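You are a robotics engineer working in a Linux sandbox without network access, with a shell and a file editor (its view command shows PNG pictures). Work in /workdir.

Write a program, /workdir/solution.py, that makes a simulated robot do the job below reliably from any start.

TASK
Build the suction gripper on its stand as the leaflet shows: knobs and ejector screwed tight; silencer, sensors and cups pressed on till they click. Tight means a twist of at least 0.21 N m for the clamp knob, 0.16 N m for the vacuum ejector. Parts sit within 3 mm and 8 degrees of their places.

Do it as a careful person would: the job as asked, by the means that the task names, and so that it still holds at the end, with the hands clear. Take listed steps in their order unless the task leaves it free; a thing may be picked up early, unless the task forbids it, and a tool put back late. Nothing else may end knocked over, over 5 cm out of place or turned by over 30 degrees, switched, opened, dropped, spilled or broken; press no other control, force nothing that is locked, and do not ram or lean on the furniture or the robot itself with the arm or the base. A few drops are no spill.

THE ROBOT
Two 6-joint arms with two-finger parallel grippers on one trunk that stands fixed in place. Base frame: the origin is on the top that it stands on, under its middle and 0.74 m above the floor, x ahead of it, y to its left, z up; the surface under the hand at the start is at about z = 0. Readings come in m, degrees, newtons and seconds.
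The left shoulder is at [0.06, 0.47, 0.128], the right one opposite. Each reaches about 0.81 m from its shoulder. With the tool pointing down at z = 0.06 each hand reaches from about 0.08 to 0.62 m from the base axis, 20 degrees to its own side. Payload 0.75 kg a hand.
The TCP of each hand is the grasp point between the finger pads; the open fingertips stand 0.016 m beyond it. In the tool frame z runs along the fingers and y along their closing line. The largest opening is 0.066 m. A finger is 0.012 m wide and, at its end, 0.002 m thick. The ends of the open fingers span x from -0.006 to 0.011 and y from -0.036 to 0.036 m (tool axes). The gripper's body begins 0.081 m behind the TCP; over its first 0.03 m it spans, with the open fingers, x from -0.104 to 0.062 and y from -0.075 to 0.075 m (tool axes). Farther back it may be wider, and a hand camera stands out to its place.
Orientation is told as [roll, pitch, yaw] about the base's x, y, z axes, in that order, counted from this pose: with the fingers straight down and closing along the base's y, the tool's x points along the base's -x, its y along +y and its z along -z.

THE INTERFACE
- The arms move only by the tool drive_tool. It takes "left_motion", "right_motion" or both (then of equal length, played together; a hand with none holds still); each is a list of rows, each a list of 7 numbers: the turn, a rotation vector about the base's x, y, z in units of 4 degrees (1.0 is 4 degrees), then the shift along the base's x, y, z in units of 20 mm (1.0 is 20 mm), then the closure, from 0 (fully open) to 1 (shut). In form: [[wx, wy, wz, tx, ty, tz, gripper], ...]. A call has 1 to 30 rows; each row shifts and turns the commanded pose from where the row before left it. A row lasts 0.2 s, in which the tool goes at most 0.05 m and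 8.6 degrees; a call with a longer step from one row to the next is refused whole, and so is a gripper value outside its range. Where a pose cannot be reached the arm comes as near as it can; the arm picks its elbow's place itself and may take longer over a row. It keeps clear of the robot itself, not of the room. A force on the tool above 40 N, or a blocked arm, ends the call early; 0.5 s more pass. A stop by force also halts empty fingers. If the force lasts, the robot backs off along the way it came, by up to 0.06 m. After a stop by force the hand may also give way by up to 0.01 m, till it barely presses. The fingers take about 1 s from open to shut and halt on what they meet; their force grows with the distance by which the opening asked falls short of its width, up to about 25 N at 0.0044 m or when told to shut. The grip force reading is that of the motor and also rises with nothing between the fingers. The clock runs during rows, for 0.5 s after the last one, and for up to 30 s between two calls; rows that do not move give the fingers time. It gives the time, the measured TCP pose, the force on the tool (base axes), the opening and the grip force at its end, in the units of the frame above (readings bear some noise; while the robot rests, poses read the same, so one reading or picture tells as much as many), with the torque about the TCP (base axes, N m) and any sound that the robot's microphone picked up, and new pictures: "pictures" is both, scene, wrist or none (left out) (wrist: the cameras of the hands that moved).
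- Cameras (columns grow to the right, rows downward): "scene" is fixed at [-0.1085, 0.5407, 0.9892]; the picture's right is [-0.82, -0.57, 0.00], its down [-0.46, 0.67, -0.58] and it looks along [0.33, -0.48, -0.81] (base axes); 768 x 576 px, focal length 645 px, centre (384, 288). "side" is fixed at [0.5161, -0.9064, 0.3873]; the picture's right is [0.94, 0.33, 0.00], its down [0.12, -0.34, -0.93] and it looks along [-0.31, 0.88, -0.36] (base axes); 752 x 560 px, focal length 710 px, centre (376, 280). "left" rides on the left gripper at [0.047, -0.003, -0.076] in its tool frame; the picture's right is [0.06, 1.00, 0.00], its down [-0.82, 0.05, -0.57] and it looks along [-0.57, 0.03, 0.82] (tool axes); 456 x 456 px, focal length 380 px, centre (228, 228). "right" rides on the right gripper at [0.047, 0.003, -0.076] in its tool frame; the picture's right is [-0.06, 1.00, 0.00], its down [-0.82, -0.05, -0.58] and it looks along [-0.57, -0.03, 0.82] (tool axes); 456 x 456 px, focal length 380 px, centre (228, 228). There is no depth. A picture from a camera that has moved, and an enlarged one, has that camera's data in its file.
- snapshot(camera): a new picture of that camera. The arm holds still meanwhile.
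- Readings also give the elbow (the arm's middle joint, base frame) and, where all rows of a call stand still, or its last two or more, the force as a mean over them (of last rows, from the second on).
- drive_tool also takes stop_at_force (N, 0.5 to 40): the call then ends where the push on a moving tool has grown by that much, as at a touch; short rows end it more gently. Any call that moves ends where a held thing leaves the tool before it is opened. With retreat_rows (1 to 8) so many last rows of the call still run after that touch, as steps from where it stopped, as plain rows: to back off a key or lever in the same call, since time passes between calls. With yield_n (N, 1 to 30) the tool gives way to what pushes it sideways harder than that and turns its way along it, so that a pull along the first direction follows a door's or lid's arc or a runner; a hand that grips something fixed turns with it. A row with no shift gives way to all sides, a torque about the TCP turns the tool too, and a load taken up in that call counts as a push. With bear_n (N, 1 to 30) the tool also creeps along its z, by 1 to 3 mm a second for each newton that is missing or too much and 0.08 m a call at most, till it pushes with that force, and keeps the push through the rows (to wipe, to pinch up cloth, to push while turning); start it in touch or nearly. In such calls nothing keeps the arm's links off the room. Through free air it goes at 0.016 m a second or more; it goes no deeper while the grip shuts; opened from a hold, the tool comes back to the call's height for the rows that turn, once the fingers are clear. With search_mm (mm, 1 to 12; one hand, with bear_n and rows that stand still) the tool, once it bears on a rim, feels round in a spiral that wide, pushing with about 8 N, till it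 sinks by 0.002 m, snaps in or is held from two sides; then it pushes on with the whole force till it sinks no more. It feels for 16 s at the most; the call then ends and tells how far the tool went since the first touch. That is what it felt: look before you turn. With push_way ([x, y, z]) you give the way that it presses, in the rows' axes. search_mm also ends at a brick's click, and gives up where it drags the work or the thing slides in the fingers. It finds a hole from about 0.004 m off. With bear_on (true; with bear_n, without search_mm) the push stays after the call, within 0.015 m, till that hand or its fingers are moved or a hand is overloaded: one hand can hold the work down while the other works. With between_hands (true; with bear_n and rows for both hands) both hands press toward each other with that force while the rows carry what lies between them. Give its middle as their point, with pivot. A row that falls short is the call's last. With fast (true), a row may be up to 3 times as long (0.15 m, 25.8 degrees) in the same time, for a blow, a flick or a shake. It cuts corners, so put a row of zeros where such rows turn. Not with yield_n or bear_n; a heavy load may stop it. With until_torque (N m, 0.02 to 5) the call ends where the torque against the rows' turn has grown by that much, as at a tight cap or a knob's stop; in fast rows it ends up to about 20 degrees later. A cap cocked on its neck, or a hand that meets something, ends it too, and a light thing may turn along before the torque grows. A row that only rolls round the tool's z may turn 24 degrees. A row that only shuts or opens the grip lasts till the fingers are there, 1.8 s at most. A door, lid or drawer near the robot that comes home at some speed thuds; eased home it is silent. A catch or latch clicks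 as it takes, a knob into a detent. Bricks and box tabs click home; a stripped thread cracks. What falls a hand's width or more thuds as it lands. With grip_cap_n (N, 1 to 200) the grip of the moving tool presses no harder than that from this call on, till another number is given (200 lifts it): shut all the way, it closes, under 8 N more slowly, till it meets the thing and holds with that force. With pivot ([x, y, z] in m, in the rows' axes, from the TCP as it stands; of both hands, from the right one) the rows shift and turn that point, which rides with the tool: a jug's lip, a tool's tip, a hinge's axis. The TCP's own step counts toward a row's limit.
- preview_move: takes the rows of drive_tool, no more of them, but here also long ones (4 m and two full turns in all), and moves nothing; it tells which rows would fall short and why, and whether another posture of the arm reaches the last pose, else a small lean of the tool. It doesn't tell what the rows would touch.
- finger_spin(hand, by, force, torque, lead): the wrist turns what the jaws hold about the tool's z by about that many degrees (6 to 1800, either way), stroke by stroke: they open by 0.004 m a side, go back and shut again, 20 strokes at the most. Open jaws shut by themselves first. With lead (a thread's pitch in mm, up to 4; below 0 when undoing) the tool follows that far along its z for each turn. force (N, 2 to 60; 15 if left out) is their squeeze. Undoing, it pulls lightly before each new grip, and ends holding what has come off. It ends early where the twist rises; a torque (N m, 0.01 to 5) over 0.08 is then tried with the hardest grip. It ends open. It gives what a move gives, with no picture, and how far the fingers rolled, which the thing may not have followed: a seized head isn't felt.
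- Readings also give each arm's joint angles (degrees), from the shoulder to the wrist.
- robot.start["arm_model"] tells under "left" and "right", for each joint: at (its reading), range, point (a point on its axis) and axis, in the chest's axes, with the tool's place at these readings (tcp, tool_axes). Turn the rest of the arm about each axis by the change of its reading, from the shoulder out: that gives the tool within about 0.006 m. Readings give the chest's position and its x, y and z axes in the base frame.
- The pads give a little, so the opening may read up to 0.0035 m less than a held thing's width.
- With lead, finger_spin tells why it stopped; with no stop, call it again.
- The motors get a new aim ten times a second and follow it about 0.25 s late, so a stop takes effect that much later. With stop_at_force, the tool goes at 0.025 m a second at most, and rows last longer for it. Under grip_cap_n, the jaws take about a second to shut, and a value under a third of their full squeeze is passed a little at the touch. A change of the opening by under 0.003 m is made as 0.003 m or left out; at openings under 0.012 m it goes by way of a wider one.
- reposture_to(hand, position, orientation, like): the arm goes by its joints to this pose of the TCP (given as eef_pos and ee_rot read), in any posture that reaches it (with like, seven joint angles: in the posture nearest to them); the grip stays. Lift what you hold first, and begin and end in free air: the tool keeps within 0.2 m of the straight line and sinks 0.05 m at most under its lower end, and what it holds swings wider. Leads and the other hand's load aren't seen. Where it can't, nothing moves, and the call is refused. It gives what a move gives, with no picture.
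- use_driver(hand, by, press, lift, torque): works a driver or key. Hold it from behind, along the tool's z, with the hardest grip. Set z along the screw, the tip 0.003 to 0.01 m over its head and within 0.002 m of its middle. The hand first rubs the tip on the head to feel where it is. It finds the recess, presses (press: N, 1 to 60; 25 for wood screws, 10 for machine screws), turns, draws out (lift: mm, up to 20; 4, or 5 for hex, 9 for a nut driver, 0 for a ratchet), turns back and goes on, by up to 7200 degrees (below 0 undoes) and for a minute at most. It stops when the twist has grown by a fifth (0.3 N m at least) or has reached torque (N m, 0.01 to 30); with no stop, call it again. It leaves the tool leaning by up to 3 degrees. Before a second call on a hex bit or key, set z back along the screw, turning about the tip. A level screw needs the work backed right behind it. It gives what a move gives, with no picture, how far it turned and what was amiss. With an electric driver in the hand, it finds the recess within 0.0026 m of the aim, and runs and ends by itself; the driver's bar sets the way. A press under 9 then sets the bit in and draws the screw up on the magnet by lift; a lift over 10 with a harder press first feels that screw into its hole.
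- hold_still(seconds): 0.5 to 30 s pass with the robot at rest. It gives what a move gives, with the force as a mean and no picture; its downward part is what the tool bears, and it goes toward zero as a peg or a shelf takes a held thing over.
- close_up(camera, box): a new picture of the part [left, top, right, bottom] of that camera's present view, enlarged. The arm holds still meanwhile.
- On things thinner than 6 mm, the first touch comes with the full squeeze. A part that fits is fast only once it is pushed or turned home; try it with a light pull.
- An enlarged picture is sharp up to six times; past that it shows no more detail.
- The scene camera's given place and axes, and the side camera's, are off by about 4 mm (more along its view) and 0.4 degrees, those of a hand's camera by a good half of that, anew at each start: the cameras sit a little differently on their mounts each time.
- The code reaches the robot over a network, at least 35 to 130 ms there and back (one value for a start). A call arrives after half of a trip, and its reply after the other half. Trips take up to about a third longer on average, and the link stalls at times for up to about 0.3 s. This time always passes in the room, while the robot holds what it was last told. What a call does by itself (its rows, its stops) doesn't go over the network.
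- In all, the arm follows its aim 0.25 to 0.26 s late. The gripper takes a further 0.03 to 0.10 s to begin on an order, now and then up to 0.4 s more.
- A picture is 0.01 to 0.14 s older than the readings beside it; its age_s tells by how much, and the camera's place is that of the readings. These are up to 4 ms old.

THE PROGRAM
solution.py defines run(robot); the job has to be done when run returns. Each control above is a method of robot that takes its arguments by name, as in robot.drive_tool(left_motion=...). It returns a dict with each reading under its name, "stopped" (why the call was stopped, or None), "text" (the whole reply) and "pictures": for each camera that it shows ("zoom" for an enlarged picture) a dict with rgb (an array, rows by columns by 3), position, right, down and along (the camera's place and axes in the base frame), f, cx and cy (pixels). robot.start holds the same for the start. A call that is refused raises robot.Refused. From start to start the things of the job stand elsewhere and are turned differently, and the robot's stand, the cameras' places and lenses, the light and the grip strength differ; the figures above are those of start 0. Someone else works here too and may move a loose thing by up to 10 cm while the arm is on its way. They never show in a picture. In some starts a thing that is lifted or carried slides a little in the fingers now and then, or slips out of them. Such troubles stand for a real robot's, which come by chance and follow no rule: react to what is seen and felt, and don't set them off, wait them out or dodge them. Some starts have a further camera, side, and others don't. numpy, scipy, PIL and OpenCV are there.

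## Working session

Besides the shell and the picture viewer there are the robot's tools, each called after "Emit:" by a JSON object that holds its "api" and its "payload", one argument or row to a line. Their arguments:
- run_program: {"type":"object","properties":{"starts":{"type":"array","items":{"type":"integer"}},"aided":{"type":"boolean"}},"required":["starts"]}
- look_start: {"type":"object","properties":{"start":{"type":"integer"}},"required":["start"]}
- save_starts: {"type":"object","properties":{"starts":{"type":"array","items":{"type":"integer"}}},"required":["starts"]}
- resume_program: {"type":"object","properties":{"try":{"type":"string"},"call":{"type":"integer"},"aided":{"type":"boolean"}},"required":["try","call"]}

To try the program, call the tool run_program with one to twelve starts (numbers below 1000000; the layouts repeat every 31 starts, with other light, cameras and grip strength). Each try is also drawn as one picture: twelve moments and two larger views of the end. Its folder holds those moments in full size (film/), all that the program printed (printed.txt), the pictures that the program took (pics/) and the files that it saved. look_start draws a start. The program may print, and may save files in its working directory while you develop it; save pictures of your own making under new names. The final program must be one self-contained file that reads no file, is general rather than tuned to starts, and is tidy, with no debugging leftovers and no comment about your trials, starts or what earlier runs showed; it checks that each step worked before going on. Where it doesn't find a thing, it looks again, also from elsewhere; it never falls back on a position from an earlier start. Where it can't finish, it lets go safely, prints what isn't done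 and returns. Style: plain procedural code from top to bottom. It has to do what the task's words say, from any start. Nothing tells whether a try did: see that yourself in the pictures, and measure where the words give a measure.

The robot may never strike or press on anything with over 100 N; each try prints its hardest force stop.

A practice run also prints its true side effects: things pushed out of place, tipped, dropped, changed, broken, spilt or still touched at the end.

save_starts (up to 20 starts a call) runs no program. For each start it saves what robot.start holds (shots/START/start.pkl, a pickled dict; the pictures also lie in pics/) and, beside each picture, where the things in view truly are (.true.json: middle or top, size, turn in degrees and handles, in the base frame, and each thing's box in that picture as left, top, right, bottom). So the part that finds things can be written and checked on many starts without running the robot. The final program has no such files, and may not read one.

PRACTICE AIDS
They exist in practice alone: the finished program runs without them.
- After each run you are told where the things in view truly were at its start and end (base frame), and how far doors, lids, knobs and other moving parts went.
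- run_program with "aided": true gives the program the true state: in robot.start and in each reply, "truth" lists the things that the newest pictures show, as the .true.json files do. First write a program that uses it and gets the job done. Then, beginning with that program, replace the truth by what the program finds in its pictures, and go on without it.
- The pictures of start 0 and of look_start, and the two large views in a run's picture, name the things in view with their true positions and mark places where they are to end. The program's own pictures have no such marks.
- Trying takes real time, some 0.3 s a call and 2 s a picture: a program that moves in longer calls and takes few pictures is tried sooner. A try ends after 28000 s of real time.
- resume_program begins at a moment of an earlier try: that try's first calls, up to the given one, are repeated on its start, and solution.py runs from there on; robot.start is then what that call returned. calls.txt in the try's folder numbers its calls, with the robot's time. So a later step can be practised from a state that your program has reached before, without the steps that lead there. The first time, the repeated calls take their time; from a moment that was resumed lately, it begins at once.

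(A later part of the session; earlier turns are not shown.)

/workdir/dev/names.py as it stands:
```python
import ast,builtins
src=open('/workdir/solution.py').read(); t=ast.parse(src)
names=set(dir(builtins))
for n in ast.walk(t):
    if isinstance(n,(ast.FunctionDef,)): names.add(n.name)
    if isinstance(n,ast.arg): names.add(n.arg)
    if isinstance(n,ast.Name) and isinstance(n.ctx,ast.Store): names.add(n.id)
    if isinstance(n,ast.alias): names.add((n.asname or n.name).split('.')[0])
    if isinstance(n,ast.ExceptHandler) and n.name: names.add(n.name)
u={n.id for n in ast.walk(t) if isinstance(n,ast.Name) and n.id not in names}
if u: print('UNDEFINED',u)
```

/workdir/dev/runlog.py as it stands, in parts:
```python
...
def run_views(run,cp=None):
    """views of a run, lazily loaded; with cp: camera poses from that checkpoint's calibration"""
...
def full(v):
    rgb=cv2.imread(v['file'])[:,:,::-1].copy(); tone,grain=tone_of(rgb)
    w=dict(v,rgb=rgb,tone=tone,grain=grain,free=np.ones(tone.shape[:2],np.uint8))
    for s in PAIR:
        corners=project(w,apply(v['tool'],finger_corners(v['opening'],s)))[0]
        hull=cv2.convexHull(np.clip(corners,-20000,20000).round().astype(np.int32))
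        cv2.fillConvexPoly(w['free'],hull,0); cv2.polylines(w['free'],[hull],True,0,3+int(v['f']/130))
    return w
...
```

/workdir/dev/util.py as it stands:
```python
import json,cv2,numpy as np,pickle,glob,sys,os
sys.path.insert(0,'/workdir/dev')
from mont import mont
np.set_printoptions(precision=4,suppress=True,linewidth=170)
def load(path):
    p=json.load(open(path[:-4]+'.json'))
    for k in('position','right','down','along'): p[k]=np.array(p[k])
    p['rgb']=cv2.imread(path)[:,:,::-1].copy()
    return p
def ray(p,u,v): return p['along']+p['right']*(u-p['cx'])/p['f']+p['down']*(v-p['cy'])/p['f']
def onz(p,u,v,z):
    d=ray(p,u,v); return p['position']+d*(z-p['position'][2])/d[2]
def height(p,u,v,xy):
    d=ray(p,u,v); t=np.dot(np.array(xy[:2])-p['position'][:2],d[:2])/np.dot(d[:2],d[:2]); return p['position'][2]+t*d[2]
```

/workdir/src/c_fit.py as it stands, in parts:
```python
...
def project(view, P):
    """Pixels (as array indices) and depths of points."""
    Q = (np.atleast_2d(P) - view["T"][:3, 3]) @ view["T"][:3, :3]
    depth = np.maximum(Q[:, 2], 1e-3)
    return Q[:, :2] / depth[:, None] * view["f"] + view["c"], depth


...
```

```bash
cd /workdir && cat src/i_find.py; sed -n '/^LEAFLET/,/^$/p' src/d_models.py
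```

```text
# ---------------------------------------------------------------- finding the parts

TABLE_TONE = np.array([0.53, 0.51, 0.44], np.float32)
PLAIN = ("white", "silver", "black")    # colours that other things have too
SURE = 0.55    # the merit from which on a part counts as found
BENCH_LOW, BENCH_HIGH = np.array([-0.12, -0.64]), np.array([0.66, 0.66])


def in_front(view, corners, near=0.01):
    """The corners of that piece of a convex body which lies in front of a camera."""
    depth = (corners - view["T"][:3, 3]) @ view["T"][:3, 2] - near
    ahead, behind = corners[depth > 0], corners[depth <= 0]
    share = depth[depth > 0, None] / (depth[depth > 0, None] - depth[depth <= 0])
    return np.vstack([ahead, (ahead[:, None] + share[..., None] * (behind - ahead[:, None])).reshape(-1, 3)])


def cover(view, things, colours=None, grow=0.0):
    """The pixels that some placed shapes fill, or their pieces of certain colours."""
    mask = np.zeros(view["free"].shape, np.uint8)
    for model, T in things:
        for corners, paint in zip(model["hulls"], model["colour"]):
            corners = in_front(view, apply(T, corners))
            if len(corners) and (colours is None or paint in colours):
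                px, depth = project(view, corners)
                hull = cv2.convexHull(np.clip(px, -30000, 30000).round().astype(np.int32))
                cv2.fillConvexPoly(mask, hull, 1)
                cv2.polylines(mask, [hull], True, 1, 1 + 2 * int(min(grow * view["f"] / depth.max(), 50)))
    return mask > 0


def arm_shapes(view):
    """Rough shapes of the arms, without the forearm and hand that carry the camera."""
    things = []
    for side, q in view["arms"].items():
        elbow, wrist = apply(S["base"][side], arm_points(q + S["offsets"][side]))
        links = [(SHOULDER[side], elbow, 55), (elbow, wrist, 50), (wrist, forward(side, q)[:3, 3], 110)]
        for a, b, radius in links[:1] if side == view.get("side") else links:
            R = turn(unit(np.cross(EZ, b - a)) * angle(EZ, b - a))
            things.append((shape(rod("robot", -30, np.linalg.norm(b - a) / MM + 30, radius)), pose(a, R)))
    return things


def survey_maps(view):
    """Add to a view where it shows the bench, how far that is, and which pixels have which part's colour."""
    if "paints" in view:
        return
    h, w = view["free"].shape
    v, u = np.mgrid[1.5:h:4, 1.5:w:4]
    ground = on_level(view, np.c_[u.ravel(), v.ravel()], 0.01)
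    on_bench = ((ground[:, :2] > BENCH_LOW) & (ground[:, :2] < BENCH_HIGH)).all(1).reshape(u.shape)
    view["far"] = cv2.resize(np.minimum(project(view, ground)[1], 2).reshape(u.shape).astype(np.float32), (w, h))
    view["bench"] = (cv2.resize(on_bench.astype(np.uint8), (w, h)) > 0) & (view["free"] > 0) & ~cover(
        view, furniture() + arm_shapes(view), grow=0.004)
    rgb = cv2.GaussianBlur(view["rgb"].astype(np.float32) / 255, (0, 0), 0.8)
    bare = (view["bench"] & ~cover(view, fixtures(), grow=0.02))[::4, ::4]
    camera = view.get("side", "scene")
    if bare.mean() > 0.2 and view["far"][::4, ::4][bare].mean() * w / view["f"] > 0.2:
        S["balance"][camera] = TABLE_TONE / np.median(rgb[::4, ::4][bare], axis=0)
    rgb *= S["balance"].get(camera, np.ones(3, np.float32))
    hue, sat, val = cv2.split(cv2.cvtColor(rgb, cv2.COLOR_RGB2HSV))
    cool = rgb[..., 2] / (rgb[..., 0] + 1e-3)
    view["paints"] = {
        "green": (hue > 110) & (hue < 175) & (sat > 0.35) & (val > 0.08),
        "blue": (hue > 195) & (hue < 230) & (sat > 0.42) & (val > 0.15),
        "red": ((hue < 14) | (hue > 345)) & (sat > 0.45) & (val > 0.12),
        "orange": (hue >= 14) & (hue < 34) & (sat > 0.62) & (val > 0.2),
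        "yellow": (hue > 39) & (hue < 64) & (sat > 0.55) & (val > 0.12),
        "brass": (hue > 27) & (hue < 58) & (sat > 0.48),
        "white": (val > 0.52) & (sat < 0.2) & (cool > 0.91) & (cool < 1.06),
        "silver": (rgb.min(2) > 0.53) & (sat < 0.2) & (cool > 1.0) & ((cool < 1.13) | (val > 0.75)),
        "black": (val < 0.36) & ((sat < 0.3) | (val < 0.12)) | (val < 0.46) & (sat < 0.12) & (cool > 0.98)}


def in_the_way(views, model, T, but=()):
    """The shapes that may hide some of a placed shape."""
    things = fixtures() + [placed_shape(p) for p in S["parts"] if all(p is not b for b in but)]
    centres = np.array([apply(place, other["middle"]) for other, place in things])
    room_for = np.array([other["radius"] for other, _ in things]) + model["radius"]
    near = np.zeros(len(things), bool)
    for view in views:
        eye, way = view["T"][:3, 3], apply(T, model["middle"]) - view["T"][:3, 3]
        along = np.clip((centres - eye) @ way / (way @ way), 0, 1)
        near |= np.linalg.norm(centres - eye - along[:, None] * way, axis=1) < room_for
    return [thing for thing, close in zip(things, near) if close]


def unhidden(view, P, others):
    """Which points a view shows, with some placed shapes in the way."""
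    seen = in_sight(view, project(view, P)[0])
    for other, place in others:
        back = inv(place)
        seen[seen] = ~hidden(other, apply(back, view["T"][:3, 3]), apply(back, P[seen]))
    return seen


def showing(view, kind, T, others, colour=None):
    """What share of a part's coloured faces a view should show, and what share of that has their colour."""
    colour = colour or KINDS[kind]["colour"]
    every = KINDS[kind]["spots"][colour]
    P = apply(T, every[~hidden(KINDS[kind]["bulk"], apply(inv(T), view["T"][:3, 3]), every)] * [0.78, 0.78, 1])
    px = project(view, P)[0]
    seen = unhidden(view, P, others)
    u, v = px[seen].round().astype(int).T
    seen[seen] = view["bench"][v, u]
    if not seen.any():
        return 0.0, 0.0
    u, v = px[seen].round().astype(int).T
    return seen.sum() / max(len(P), 0.3 * len(every) if kind == "sensor" or colour == "brass" else 16), view["paints"][colour][v, u].mean()


def standing_out(view, kind, T):
    """What share of the pixels just round a part has another colour."""
    body = [(KINDS[kind]["bulk"], T)]
    rim = cover(view, body, grow=0.007) & ~cover(view, body, grow=0.003) & (view["free"] > 0)
    return 1 - view["paints"][KINDS[kind]["colour"]][rim].mean() if rim.any() else 0.0


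def lying_belief(kind, T, shift=5.0, lean=1.0):
    """How a part that lies on something may differ from a pose: it can shift and turn, but hardly rise."""
    return belief(apply(T, KINDS[kind]["model"]["middle"]), (shift, shift, 0.8 * lean), (lean, lean, 12))


def guesses(view, kind, blob):
    """Poses at which a part could give a patch of its colour."""
    K = KINDS[kind]
    v, u = np.nonzero(blob)
    px = u.mean(), v.mean()
    if K["spins"]:
        flat = on_level(view, np.c_[u, v][::3], 0.016)
        way = np.linalg.svd(flat - flat.mean(0), full_matrices=False)[2][0]
        along = (flat - flat.mean(0)) @ way
        half = abs(K["skin"]).max()
        shifts = {round(s / 0.01) * 0.01 for s in (along.min() + half, along.max() - half)}
        return [resting(kind, flat.mean(0) + s * way, np.arctan2(way[1], way[0]) + K["spins"][0] + d * DEG, 0)
                for s in shifts for d in (-10, -5, 0, 5, 10)]
    out = []
    for tilt in K["rests"]:
        level = abs(np.sin(tilt)) < 0.1
        for yaw in np.arange(0, 60, 15 if kind == "knob" else 60) if level else np.arange(0, 360, 20):
            T = resting(kind, on_level(view, px, 0.02)[0], yaw * DEG, tilt)
            for _ in range(2):
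                spot = apply(T, K["spots"][K["colour"]].mean(0))
                T = resting(kind, apply(T, K["model"]["middle"]) + on_level(view, px, spot[2])[0] - spot, yaw * DEG, tilt)
            out.append(T)
    return out


def judge(view, kind, T, others, lean=1.0):
    """Fit a part to a view. Gives a part, with a merit (0 to 1) for how well the picture bears it out."""
    model = KINDS[kind]["model"]
    T, agree, count, _ = fit([view], model, T, lying_belief(kind, T, lean=lean), others)
    share, colour = showing(view, kind, T, others)
    plain = KINDS[kind]["colour"] in PLAIN
    colour = min(1.0, (3.5 if plain else 2) * colour)
    colour *= np.clip((standing_out(view, kind, T) - 0.3) / (0.3 if kind == "knob" else 0.6), 0, 1)
    if kind in ("ejector", "sensor", "knob"):
        shown, brass = showing(view, kind, T, others, "brass")
        colour *= 1 - 0.5 * np.clip(4 * shown - 1, 0, 1) * max(0.0, 1 - 3 * brass)
    merit = (1.3 * agree - 0.2 if plain else 0.3 + 0.7 * agree) * colour * min(1.0, 1.5 * share) * min(1.0, count / 24)
    return {"kind": kind, "T": T, "merit": merit, "evidence": (agree - 0.3) * count * colour,
            "grain": np.linalg.norm(T[:3, 3] - view["T"][:3, 3]) / view["f"] / max(share, 0.1),
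            "seated": False, "fast": False}


def identify(view, kind, poses, but=(), tries=3):
    """The best fit from among some guesses."""
    model = KINDS[kind]["model"]
    others = in_the_way([view], model, poses[0], but)
    slid = []
    for guess in poses:
        radius = (0.011 if kind == "knob" else 0.006) * view["f"] / np.linalg.norm(guess[:3, 3] - view["T"][:3, 3])
        for score, T in slide(view, model, guess, radius):
            centre = apply(T, model["middle"])
            level = on_level(view, project(view, centre)[0], apply(guess, model["middle"])[2])[0]
            slid.append((score, round(tilt_of(T), 1), shifted(T, level - centre)))
    slid.sort(key=lambda s: -s[0])
    firsts = {tilt: k for k, (_, tilt, _) in reversed(list(enumerate(slid)))}
    chosen = [T for k, (score, _, T) in enumerate(slid) if k < tries or (k in firsts.values() and score > 0.6 * slid[0][0])]
    return max((judge(view, kind, T, others) for T in chosen), key=lambda p: p["evidence"], default=None)


def identify_anew(view, part, tries=3):
    """The best fit round a known part's place, whichever way it may lie."""
    kind = part["kind"]
    blob = view["paints"][KINDS[kind]["colour"]] & view["bench"] & cover(view, [placed_shape(part)], grow=0.009)
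    return identify(view, kind, [part["T"]] + (guesses(view, kind, blob) if blob.sum() > 30 else []), [part], tries)


def orient(view, part):
    """Settle which end of the silencer has the hole: by the end that faces the camera, else as it was seen before."""
    T, model = part["T"], KINDS["silencer"]["model"]
    eye = apply(inv(T), view["T"][:3, 3])
    end = 0.024 * EZ * (eye[2] > 0)
    inner, outer = (apply(T, CIRCLE * radius + end) for radius in (0.002, 0.0062))
    plain = abs(unit(eye - end)[2]) > 0.58 and np.linalg.norm(eye) < 0.0009 * view["f"] and part["merit"] > SURE
    if plain and unhidden(view, outer, in_the_way([view], model, T, [part])).all():
        inner, outer = (view["tone"][(*project(view, P)[0].round().astype(int).T[::-1], 0)] for P in (inner, outer))
        dark = np.percentile(inner, 25) < 0.72 * np.median(outer)
        part["hole"] = T[:3, 2] * (-1 if dark == (eye[2] < 0) else 1)
    along = part.get("hole", np.zeros(3)) @ T[:3, 2]
    if along > 0.7:
        part["T"] = T @ pose(0.024 * EZ, rot_y(np.pi))
    elif along > -0.7:
        part.pop("hole", None)


def loose(kind=None):
    return [p for p in others_than() if not p["seated"] and kind in (None, p["kind"])]


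def forget(part):
    S["parts"] = [p for p in S["parts"] if p is not part]


def lose(part):
    """Forget a part that is not where it was thought to be, and mark the bench round there for a new look."""
    forget(part)
    far = np.linalg.norm((CELLS - middle(part))[:, :2], axis=1)
    S["unseen"] = np.maximum(S["unseen"], S["open_cells"] * 6 * np.exp(-(far / 0.11) ** 2))


def overlap(a, b):
    hulls = KINDS[b["kind"]]["bulk"]["hulls"]
    inside = (0.5 * (hulls + hulls.mean(1, keepdims=True))).reshape(-1, 3)
    return distance(solids([placed_shape(a)]), apply(b["T"], inside)) < -0.001


def review(view):
    """Improve the loose parts' poses by a closer view, and drop those that are no longer there."""
    for part in loose():
        kind, grain = part["kind"], np.linalg.norm(middle(part) - view["T"][:3, 3]) / view["f"]
        others = in_the_way([view], KINDS[kind]["model"], part["T"], [part])
        share, colour = showing(view, kind, part["T"], others)
        if share < 0.6 or grain > 0.0013 or grain / share > 0.8 * part["grain"] and colour > 0.4 and part["merit"] > 0.68:
            continue
        again = identify(view, kind, [part["T"]], [part])
        if not again or again["merit"] < 0.68:
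            again = identify_anew(view, part)
        merit = again["merit"] if again else 0
        if merit > max(0.45, (0.8 if grain / share < part["grain"] else 1.1) * part["merit"]):
            part.update(again)
        elif part["merit"] < SURE and merit < 0.3:
            forget(part)
        elif merit < 0.1 or merit < 0.3 and grain / share < part["grain"]:
            lose(part)


def detect(view):
    """Bring the list of parts up to date with a view."""
    survey_maps(view)
    review(view)
    for kind in ("cross arm", "cup", "ejector", "sensor", "spring", "spine", "silencer", "knob"):
        K = KINDS[kind]
        most = K["count"] + (K["colour"] not in PLAIN)    # a part that was moved is known twice for a while
        known = cover(view, [placed_shape(p) for p in S["parts"]], grow=0.003)
        known |= cover(view, fixtures(), (K["colour"], "steel", "white"), 0.003)
        mask = (view["paints"][K["colour"]] & view["bench"] & ~known & (view["far"] < 0.0014 * view["f"]))
        mask = cv2.morphologyEx(mask.astype(np.uint8), cv2.MORPH_CLOSE, np.ones((3, 3), np.uint8))
        for _ in range(K["count"] + 3):
            if sum(p["kind"] == kind and p["merit"] > SURE + 0.1 for p in S["parts"]) >= most:
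                break
            thick = cv2.distanceTransform(mask, cv2.DIST_L2, 3) * view["far"] / view["f"]
            v, u = np.unravel_index(thick.argmax(), thick.shape)
            if thick[v, u] < 0.2 * K["width"]:
                break
            labels = cv2.connectedComponents(mask)[1]
            blob = np.zeros_like(mask)
            cv2.circle(blob, (int(u), int(v)), int(K["model"]["radius"] * 1.2 * view["f"] / view["far"][v, u]), 1, -1)
            blob = (labels == labels[v, u]) & ((blob > 0) | bool(K["spins"]))
            part = identify(view, kind, guesses(view, kind, blob))
            mask[blob] = 0
            if part and part["merit"] > 0.4:
                rivals = [p for p in S["parts"] if overlap(p, part) or overlap(part, p)]
                if all(any(p is q for q in loose()) and p["merit"] < part["merit"] for p in rivals):
                    for rival in rivals:
                        forget(rival)
                    S["parts"].append(part)
                    mask[cover(view, [placed_shape(part)], grow=0.003)] = 0
    for part in loose("silencer"):
        orient(view, part)
LEAFLET = shape(loop([(0, -209, 2), (0, 209, 2), (150.6, 209, 262.3), (150.6, -209, 262.3)]))
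LEAFLET_BULK = [(shape(block("white", 0, 302, 6, 211, 5, 0)), pose(R=rot_y(30 * DEG))),
                (shape(block("white", 0, 12, 110, 211, 115, 0) + block("white", 0, 110, 60, 211, 135, 0)), pose())]
TRUNK = shape(rod("robot", 0, 45, 56) + rod("robot", 45, 110, 46) + rod("robot", 110, 800, 30, -8, 0)
              + [i for s in PAIR for i in rod("robot", 0, 12, 104, 60, 470 * s) + rod("robot", 12, 78, 56, 60, 470 * s)
                 + rod("robot", 78, 160, 42, 60, 470 * s) + block("robot", 0, 45, 80, 52, -60, 470 * s)])
```

```bash
cd /workdir/dev && cat > an30.py <<'E'
from runlog import *
import sys
r='/workdir/runs/'+sys.argv[1]; p=np.array(eval(sys.argv[2])); n0=int(sys.argv[3])
out=[]
for v in run_views(r):
    if v['n']<n0: continue
    u,d=project(v,p[None]); 
    if d[0]>0 and (u[0]>20).all() and (u[0]<436).all() and full(v)['free'][int(u[0,1]),int(u[0,0])]: out.append((v['n'],round(float(d[0]),2)))
print(out)
E
python3 an30.py 024_start127 "(0.533,0.175,0.016)" 740; cd ..; sed -n '/STEP 16/,$p' runs/024_start127/notes.txt | grep -c .
```

```text
[(740, 0.32), (755, 0.25), (758, 0.23), (905, 0.26), (929, 0.31), (930, 0.35), (952, 0.35), (956, 0.28), (986, 0.2), (994, 0.22), (1004, 0.91), (1017, 0.35), (1033, 0.26), (1038, 0.31), (1052, 0.36), (1056, 0.36), (1068, 0.31), (1080, 0.29), (1099, 0.2), (1115, 0.35), (1128, 0.35)]
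45
```

```bash
cd /workdir; wc -l src/*.py; cat dev/hook.py; cat dev/full.py; cat dev/build.sh
```

```text
   127 src/a_kin.py
   108 src/b_shape.py
   161 src/c_fit.py
    53 src/d_models.py
   104 src/e_parts.py
   102 src/f_room.py
   301 src/g_move.py
   242 src/h_look.py
   281 src/i_find.py
    92 src/j_survey.py
   283 src/k_plan.py
   206 src/l_pick.py
   316 src/m_seat.py
   128 src/n_main.py
  2504 total

# ---- development hooks (not part of the final program)
import pickle as _pk, os as _os, traceback as _tb
_LOG=open('log.pkl','wb'); _TXT=open('notes.txt','w'); _N=[0]; _call=call
CAP=[2300,9]
def note(*a):
    if a[0] in('TROUBLE','GONE'): CAP[1]-=1
    print('%4d %6.1f'%(_N[0],S['reply']['clock']),*[np.round(x,2).tolist() if isinstance(x,np.ndarray) else round(float(x),3) if isinstance(x,(float,np.floating)) else x for x in a],file=_TXT,flush=True)
def _state(): return dict({k:v for k,v in S.items() if k not in('robot','reply','views')},last={k:v for k,v in S['reply'].items() if k!='pictures'})
def call(name,**k):
    if S['reply']['clock']>CAP[0] or CAP[1]<0: note('CAPPED'); CAP[:]=[1e9,99]; raise KeyError('cap')
    r=_call(name,**k); _N[0]+=1
    if 'truth' in r and r['truth']: S['truth']=r['truth']
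    _pk.dump(('call',_N[0],name,k,{a:b for a,b in r.items() if a!='pictures'},{s:S['at'][s] for s in SIDES},{s:S['lead'][s].copy() for s in SIDES}),_LOG); _LOG.flush()
    if r.get('stopped'): note('STOPPED',name,r['stopped'])
    for key in r:
        if 'sound' in key or 'heard' in key: note('SOUND',name,key,r[key])
    return r
_hv=hand_view
def hand_view(side,picture,masked=True):
    v=_hv(side,picture,masked); v['n']=_N[0]
    _pk.dump(('view',_N[0],{k:v[k] for k in('T','f','c','side','q','tool','arms')},opening(side),np.array(picture['position']),[{a:b for a,b in p.items()} for p in S['parts']],{k:S[k] for k in('stand','tray','leaflet')}),_LOG); _LOG.flush()
    return v
_follow=follow
def follow(side,path,rest=0,**o):
    r=_follow(side,path,rest,**o)
    _pk.dump(('follow',_N[0],side,np.array(path),S['q'][side]+S['offsets'][side],bool(S['held'][side])),_LOG)
    return r
def checkpoint(): _pk.dump((_state(),_N[0]),open('cp_%d.pkl'%_N[0],'wb')); note('checkpoint')
def restore(robot,path):
    st,n=_pk.load(open(path,'rb')); S.update(st); S['robot']=robot; S['reply']=robot.start if 'left_eef_pos' in robot.start else st['last']; _N[0]=n; S.setdefault("snaps",0); S.setdefault("leeway",0.0)
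def told(r):
    import re
    return ' | '.join(l for l in r['text'].split('\n') if not re.match(r'(left_|right_|chest|clock|truth)',l))[:600]
def go(steps):
    import resource
    bad=[]
    for step in steps:
        checkpoint(); note('=== STEP',step,STEPS[step][0],'cpu',time.process_time(),'MB',resource.getrusage(0).ru_maxrss//1024)
        try:
            if not build(step): note('UNSURE',step); bad.append((step,'unsure'))
        except RuntimeError:
            note('FAILED',_tb.format_exc()[-300:]); checkpoint(); bad.append((step,'failed'))
            if step<3 or any(S['held'].values()) or len(bad)>2: break
    for side in SIDES: park(side)
    note('END',bad); print('END',bad,'snaps',S['snaps'])
ONLY=None
def run(robot):
  try:
    begin(robot)
    first_look()
    for p in S['parts']: note('part',p['kind'],middle(p)*1000,tilt_of(p['T'])/DEG,p['merit'])
    go(ONLY or range(len(STEPS)))
  except Exception: note(_tb.format_exc()); checkpoint()
#!/bin/bash
cd /workdir; cat src/[a-y]_*.py dev/hook.py "$@" > solution.py; python3 -m py_compile solution.py && date
python3 dev/names.py
```

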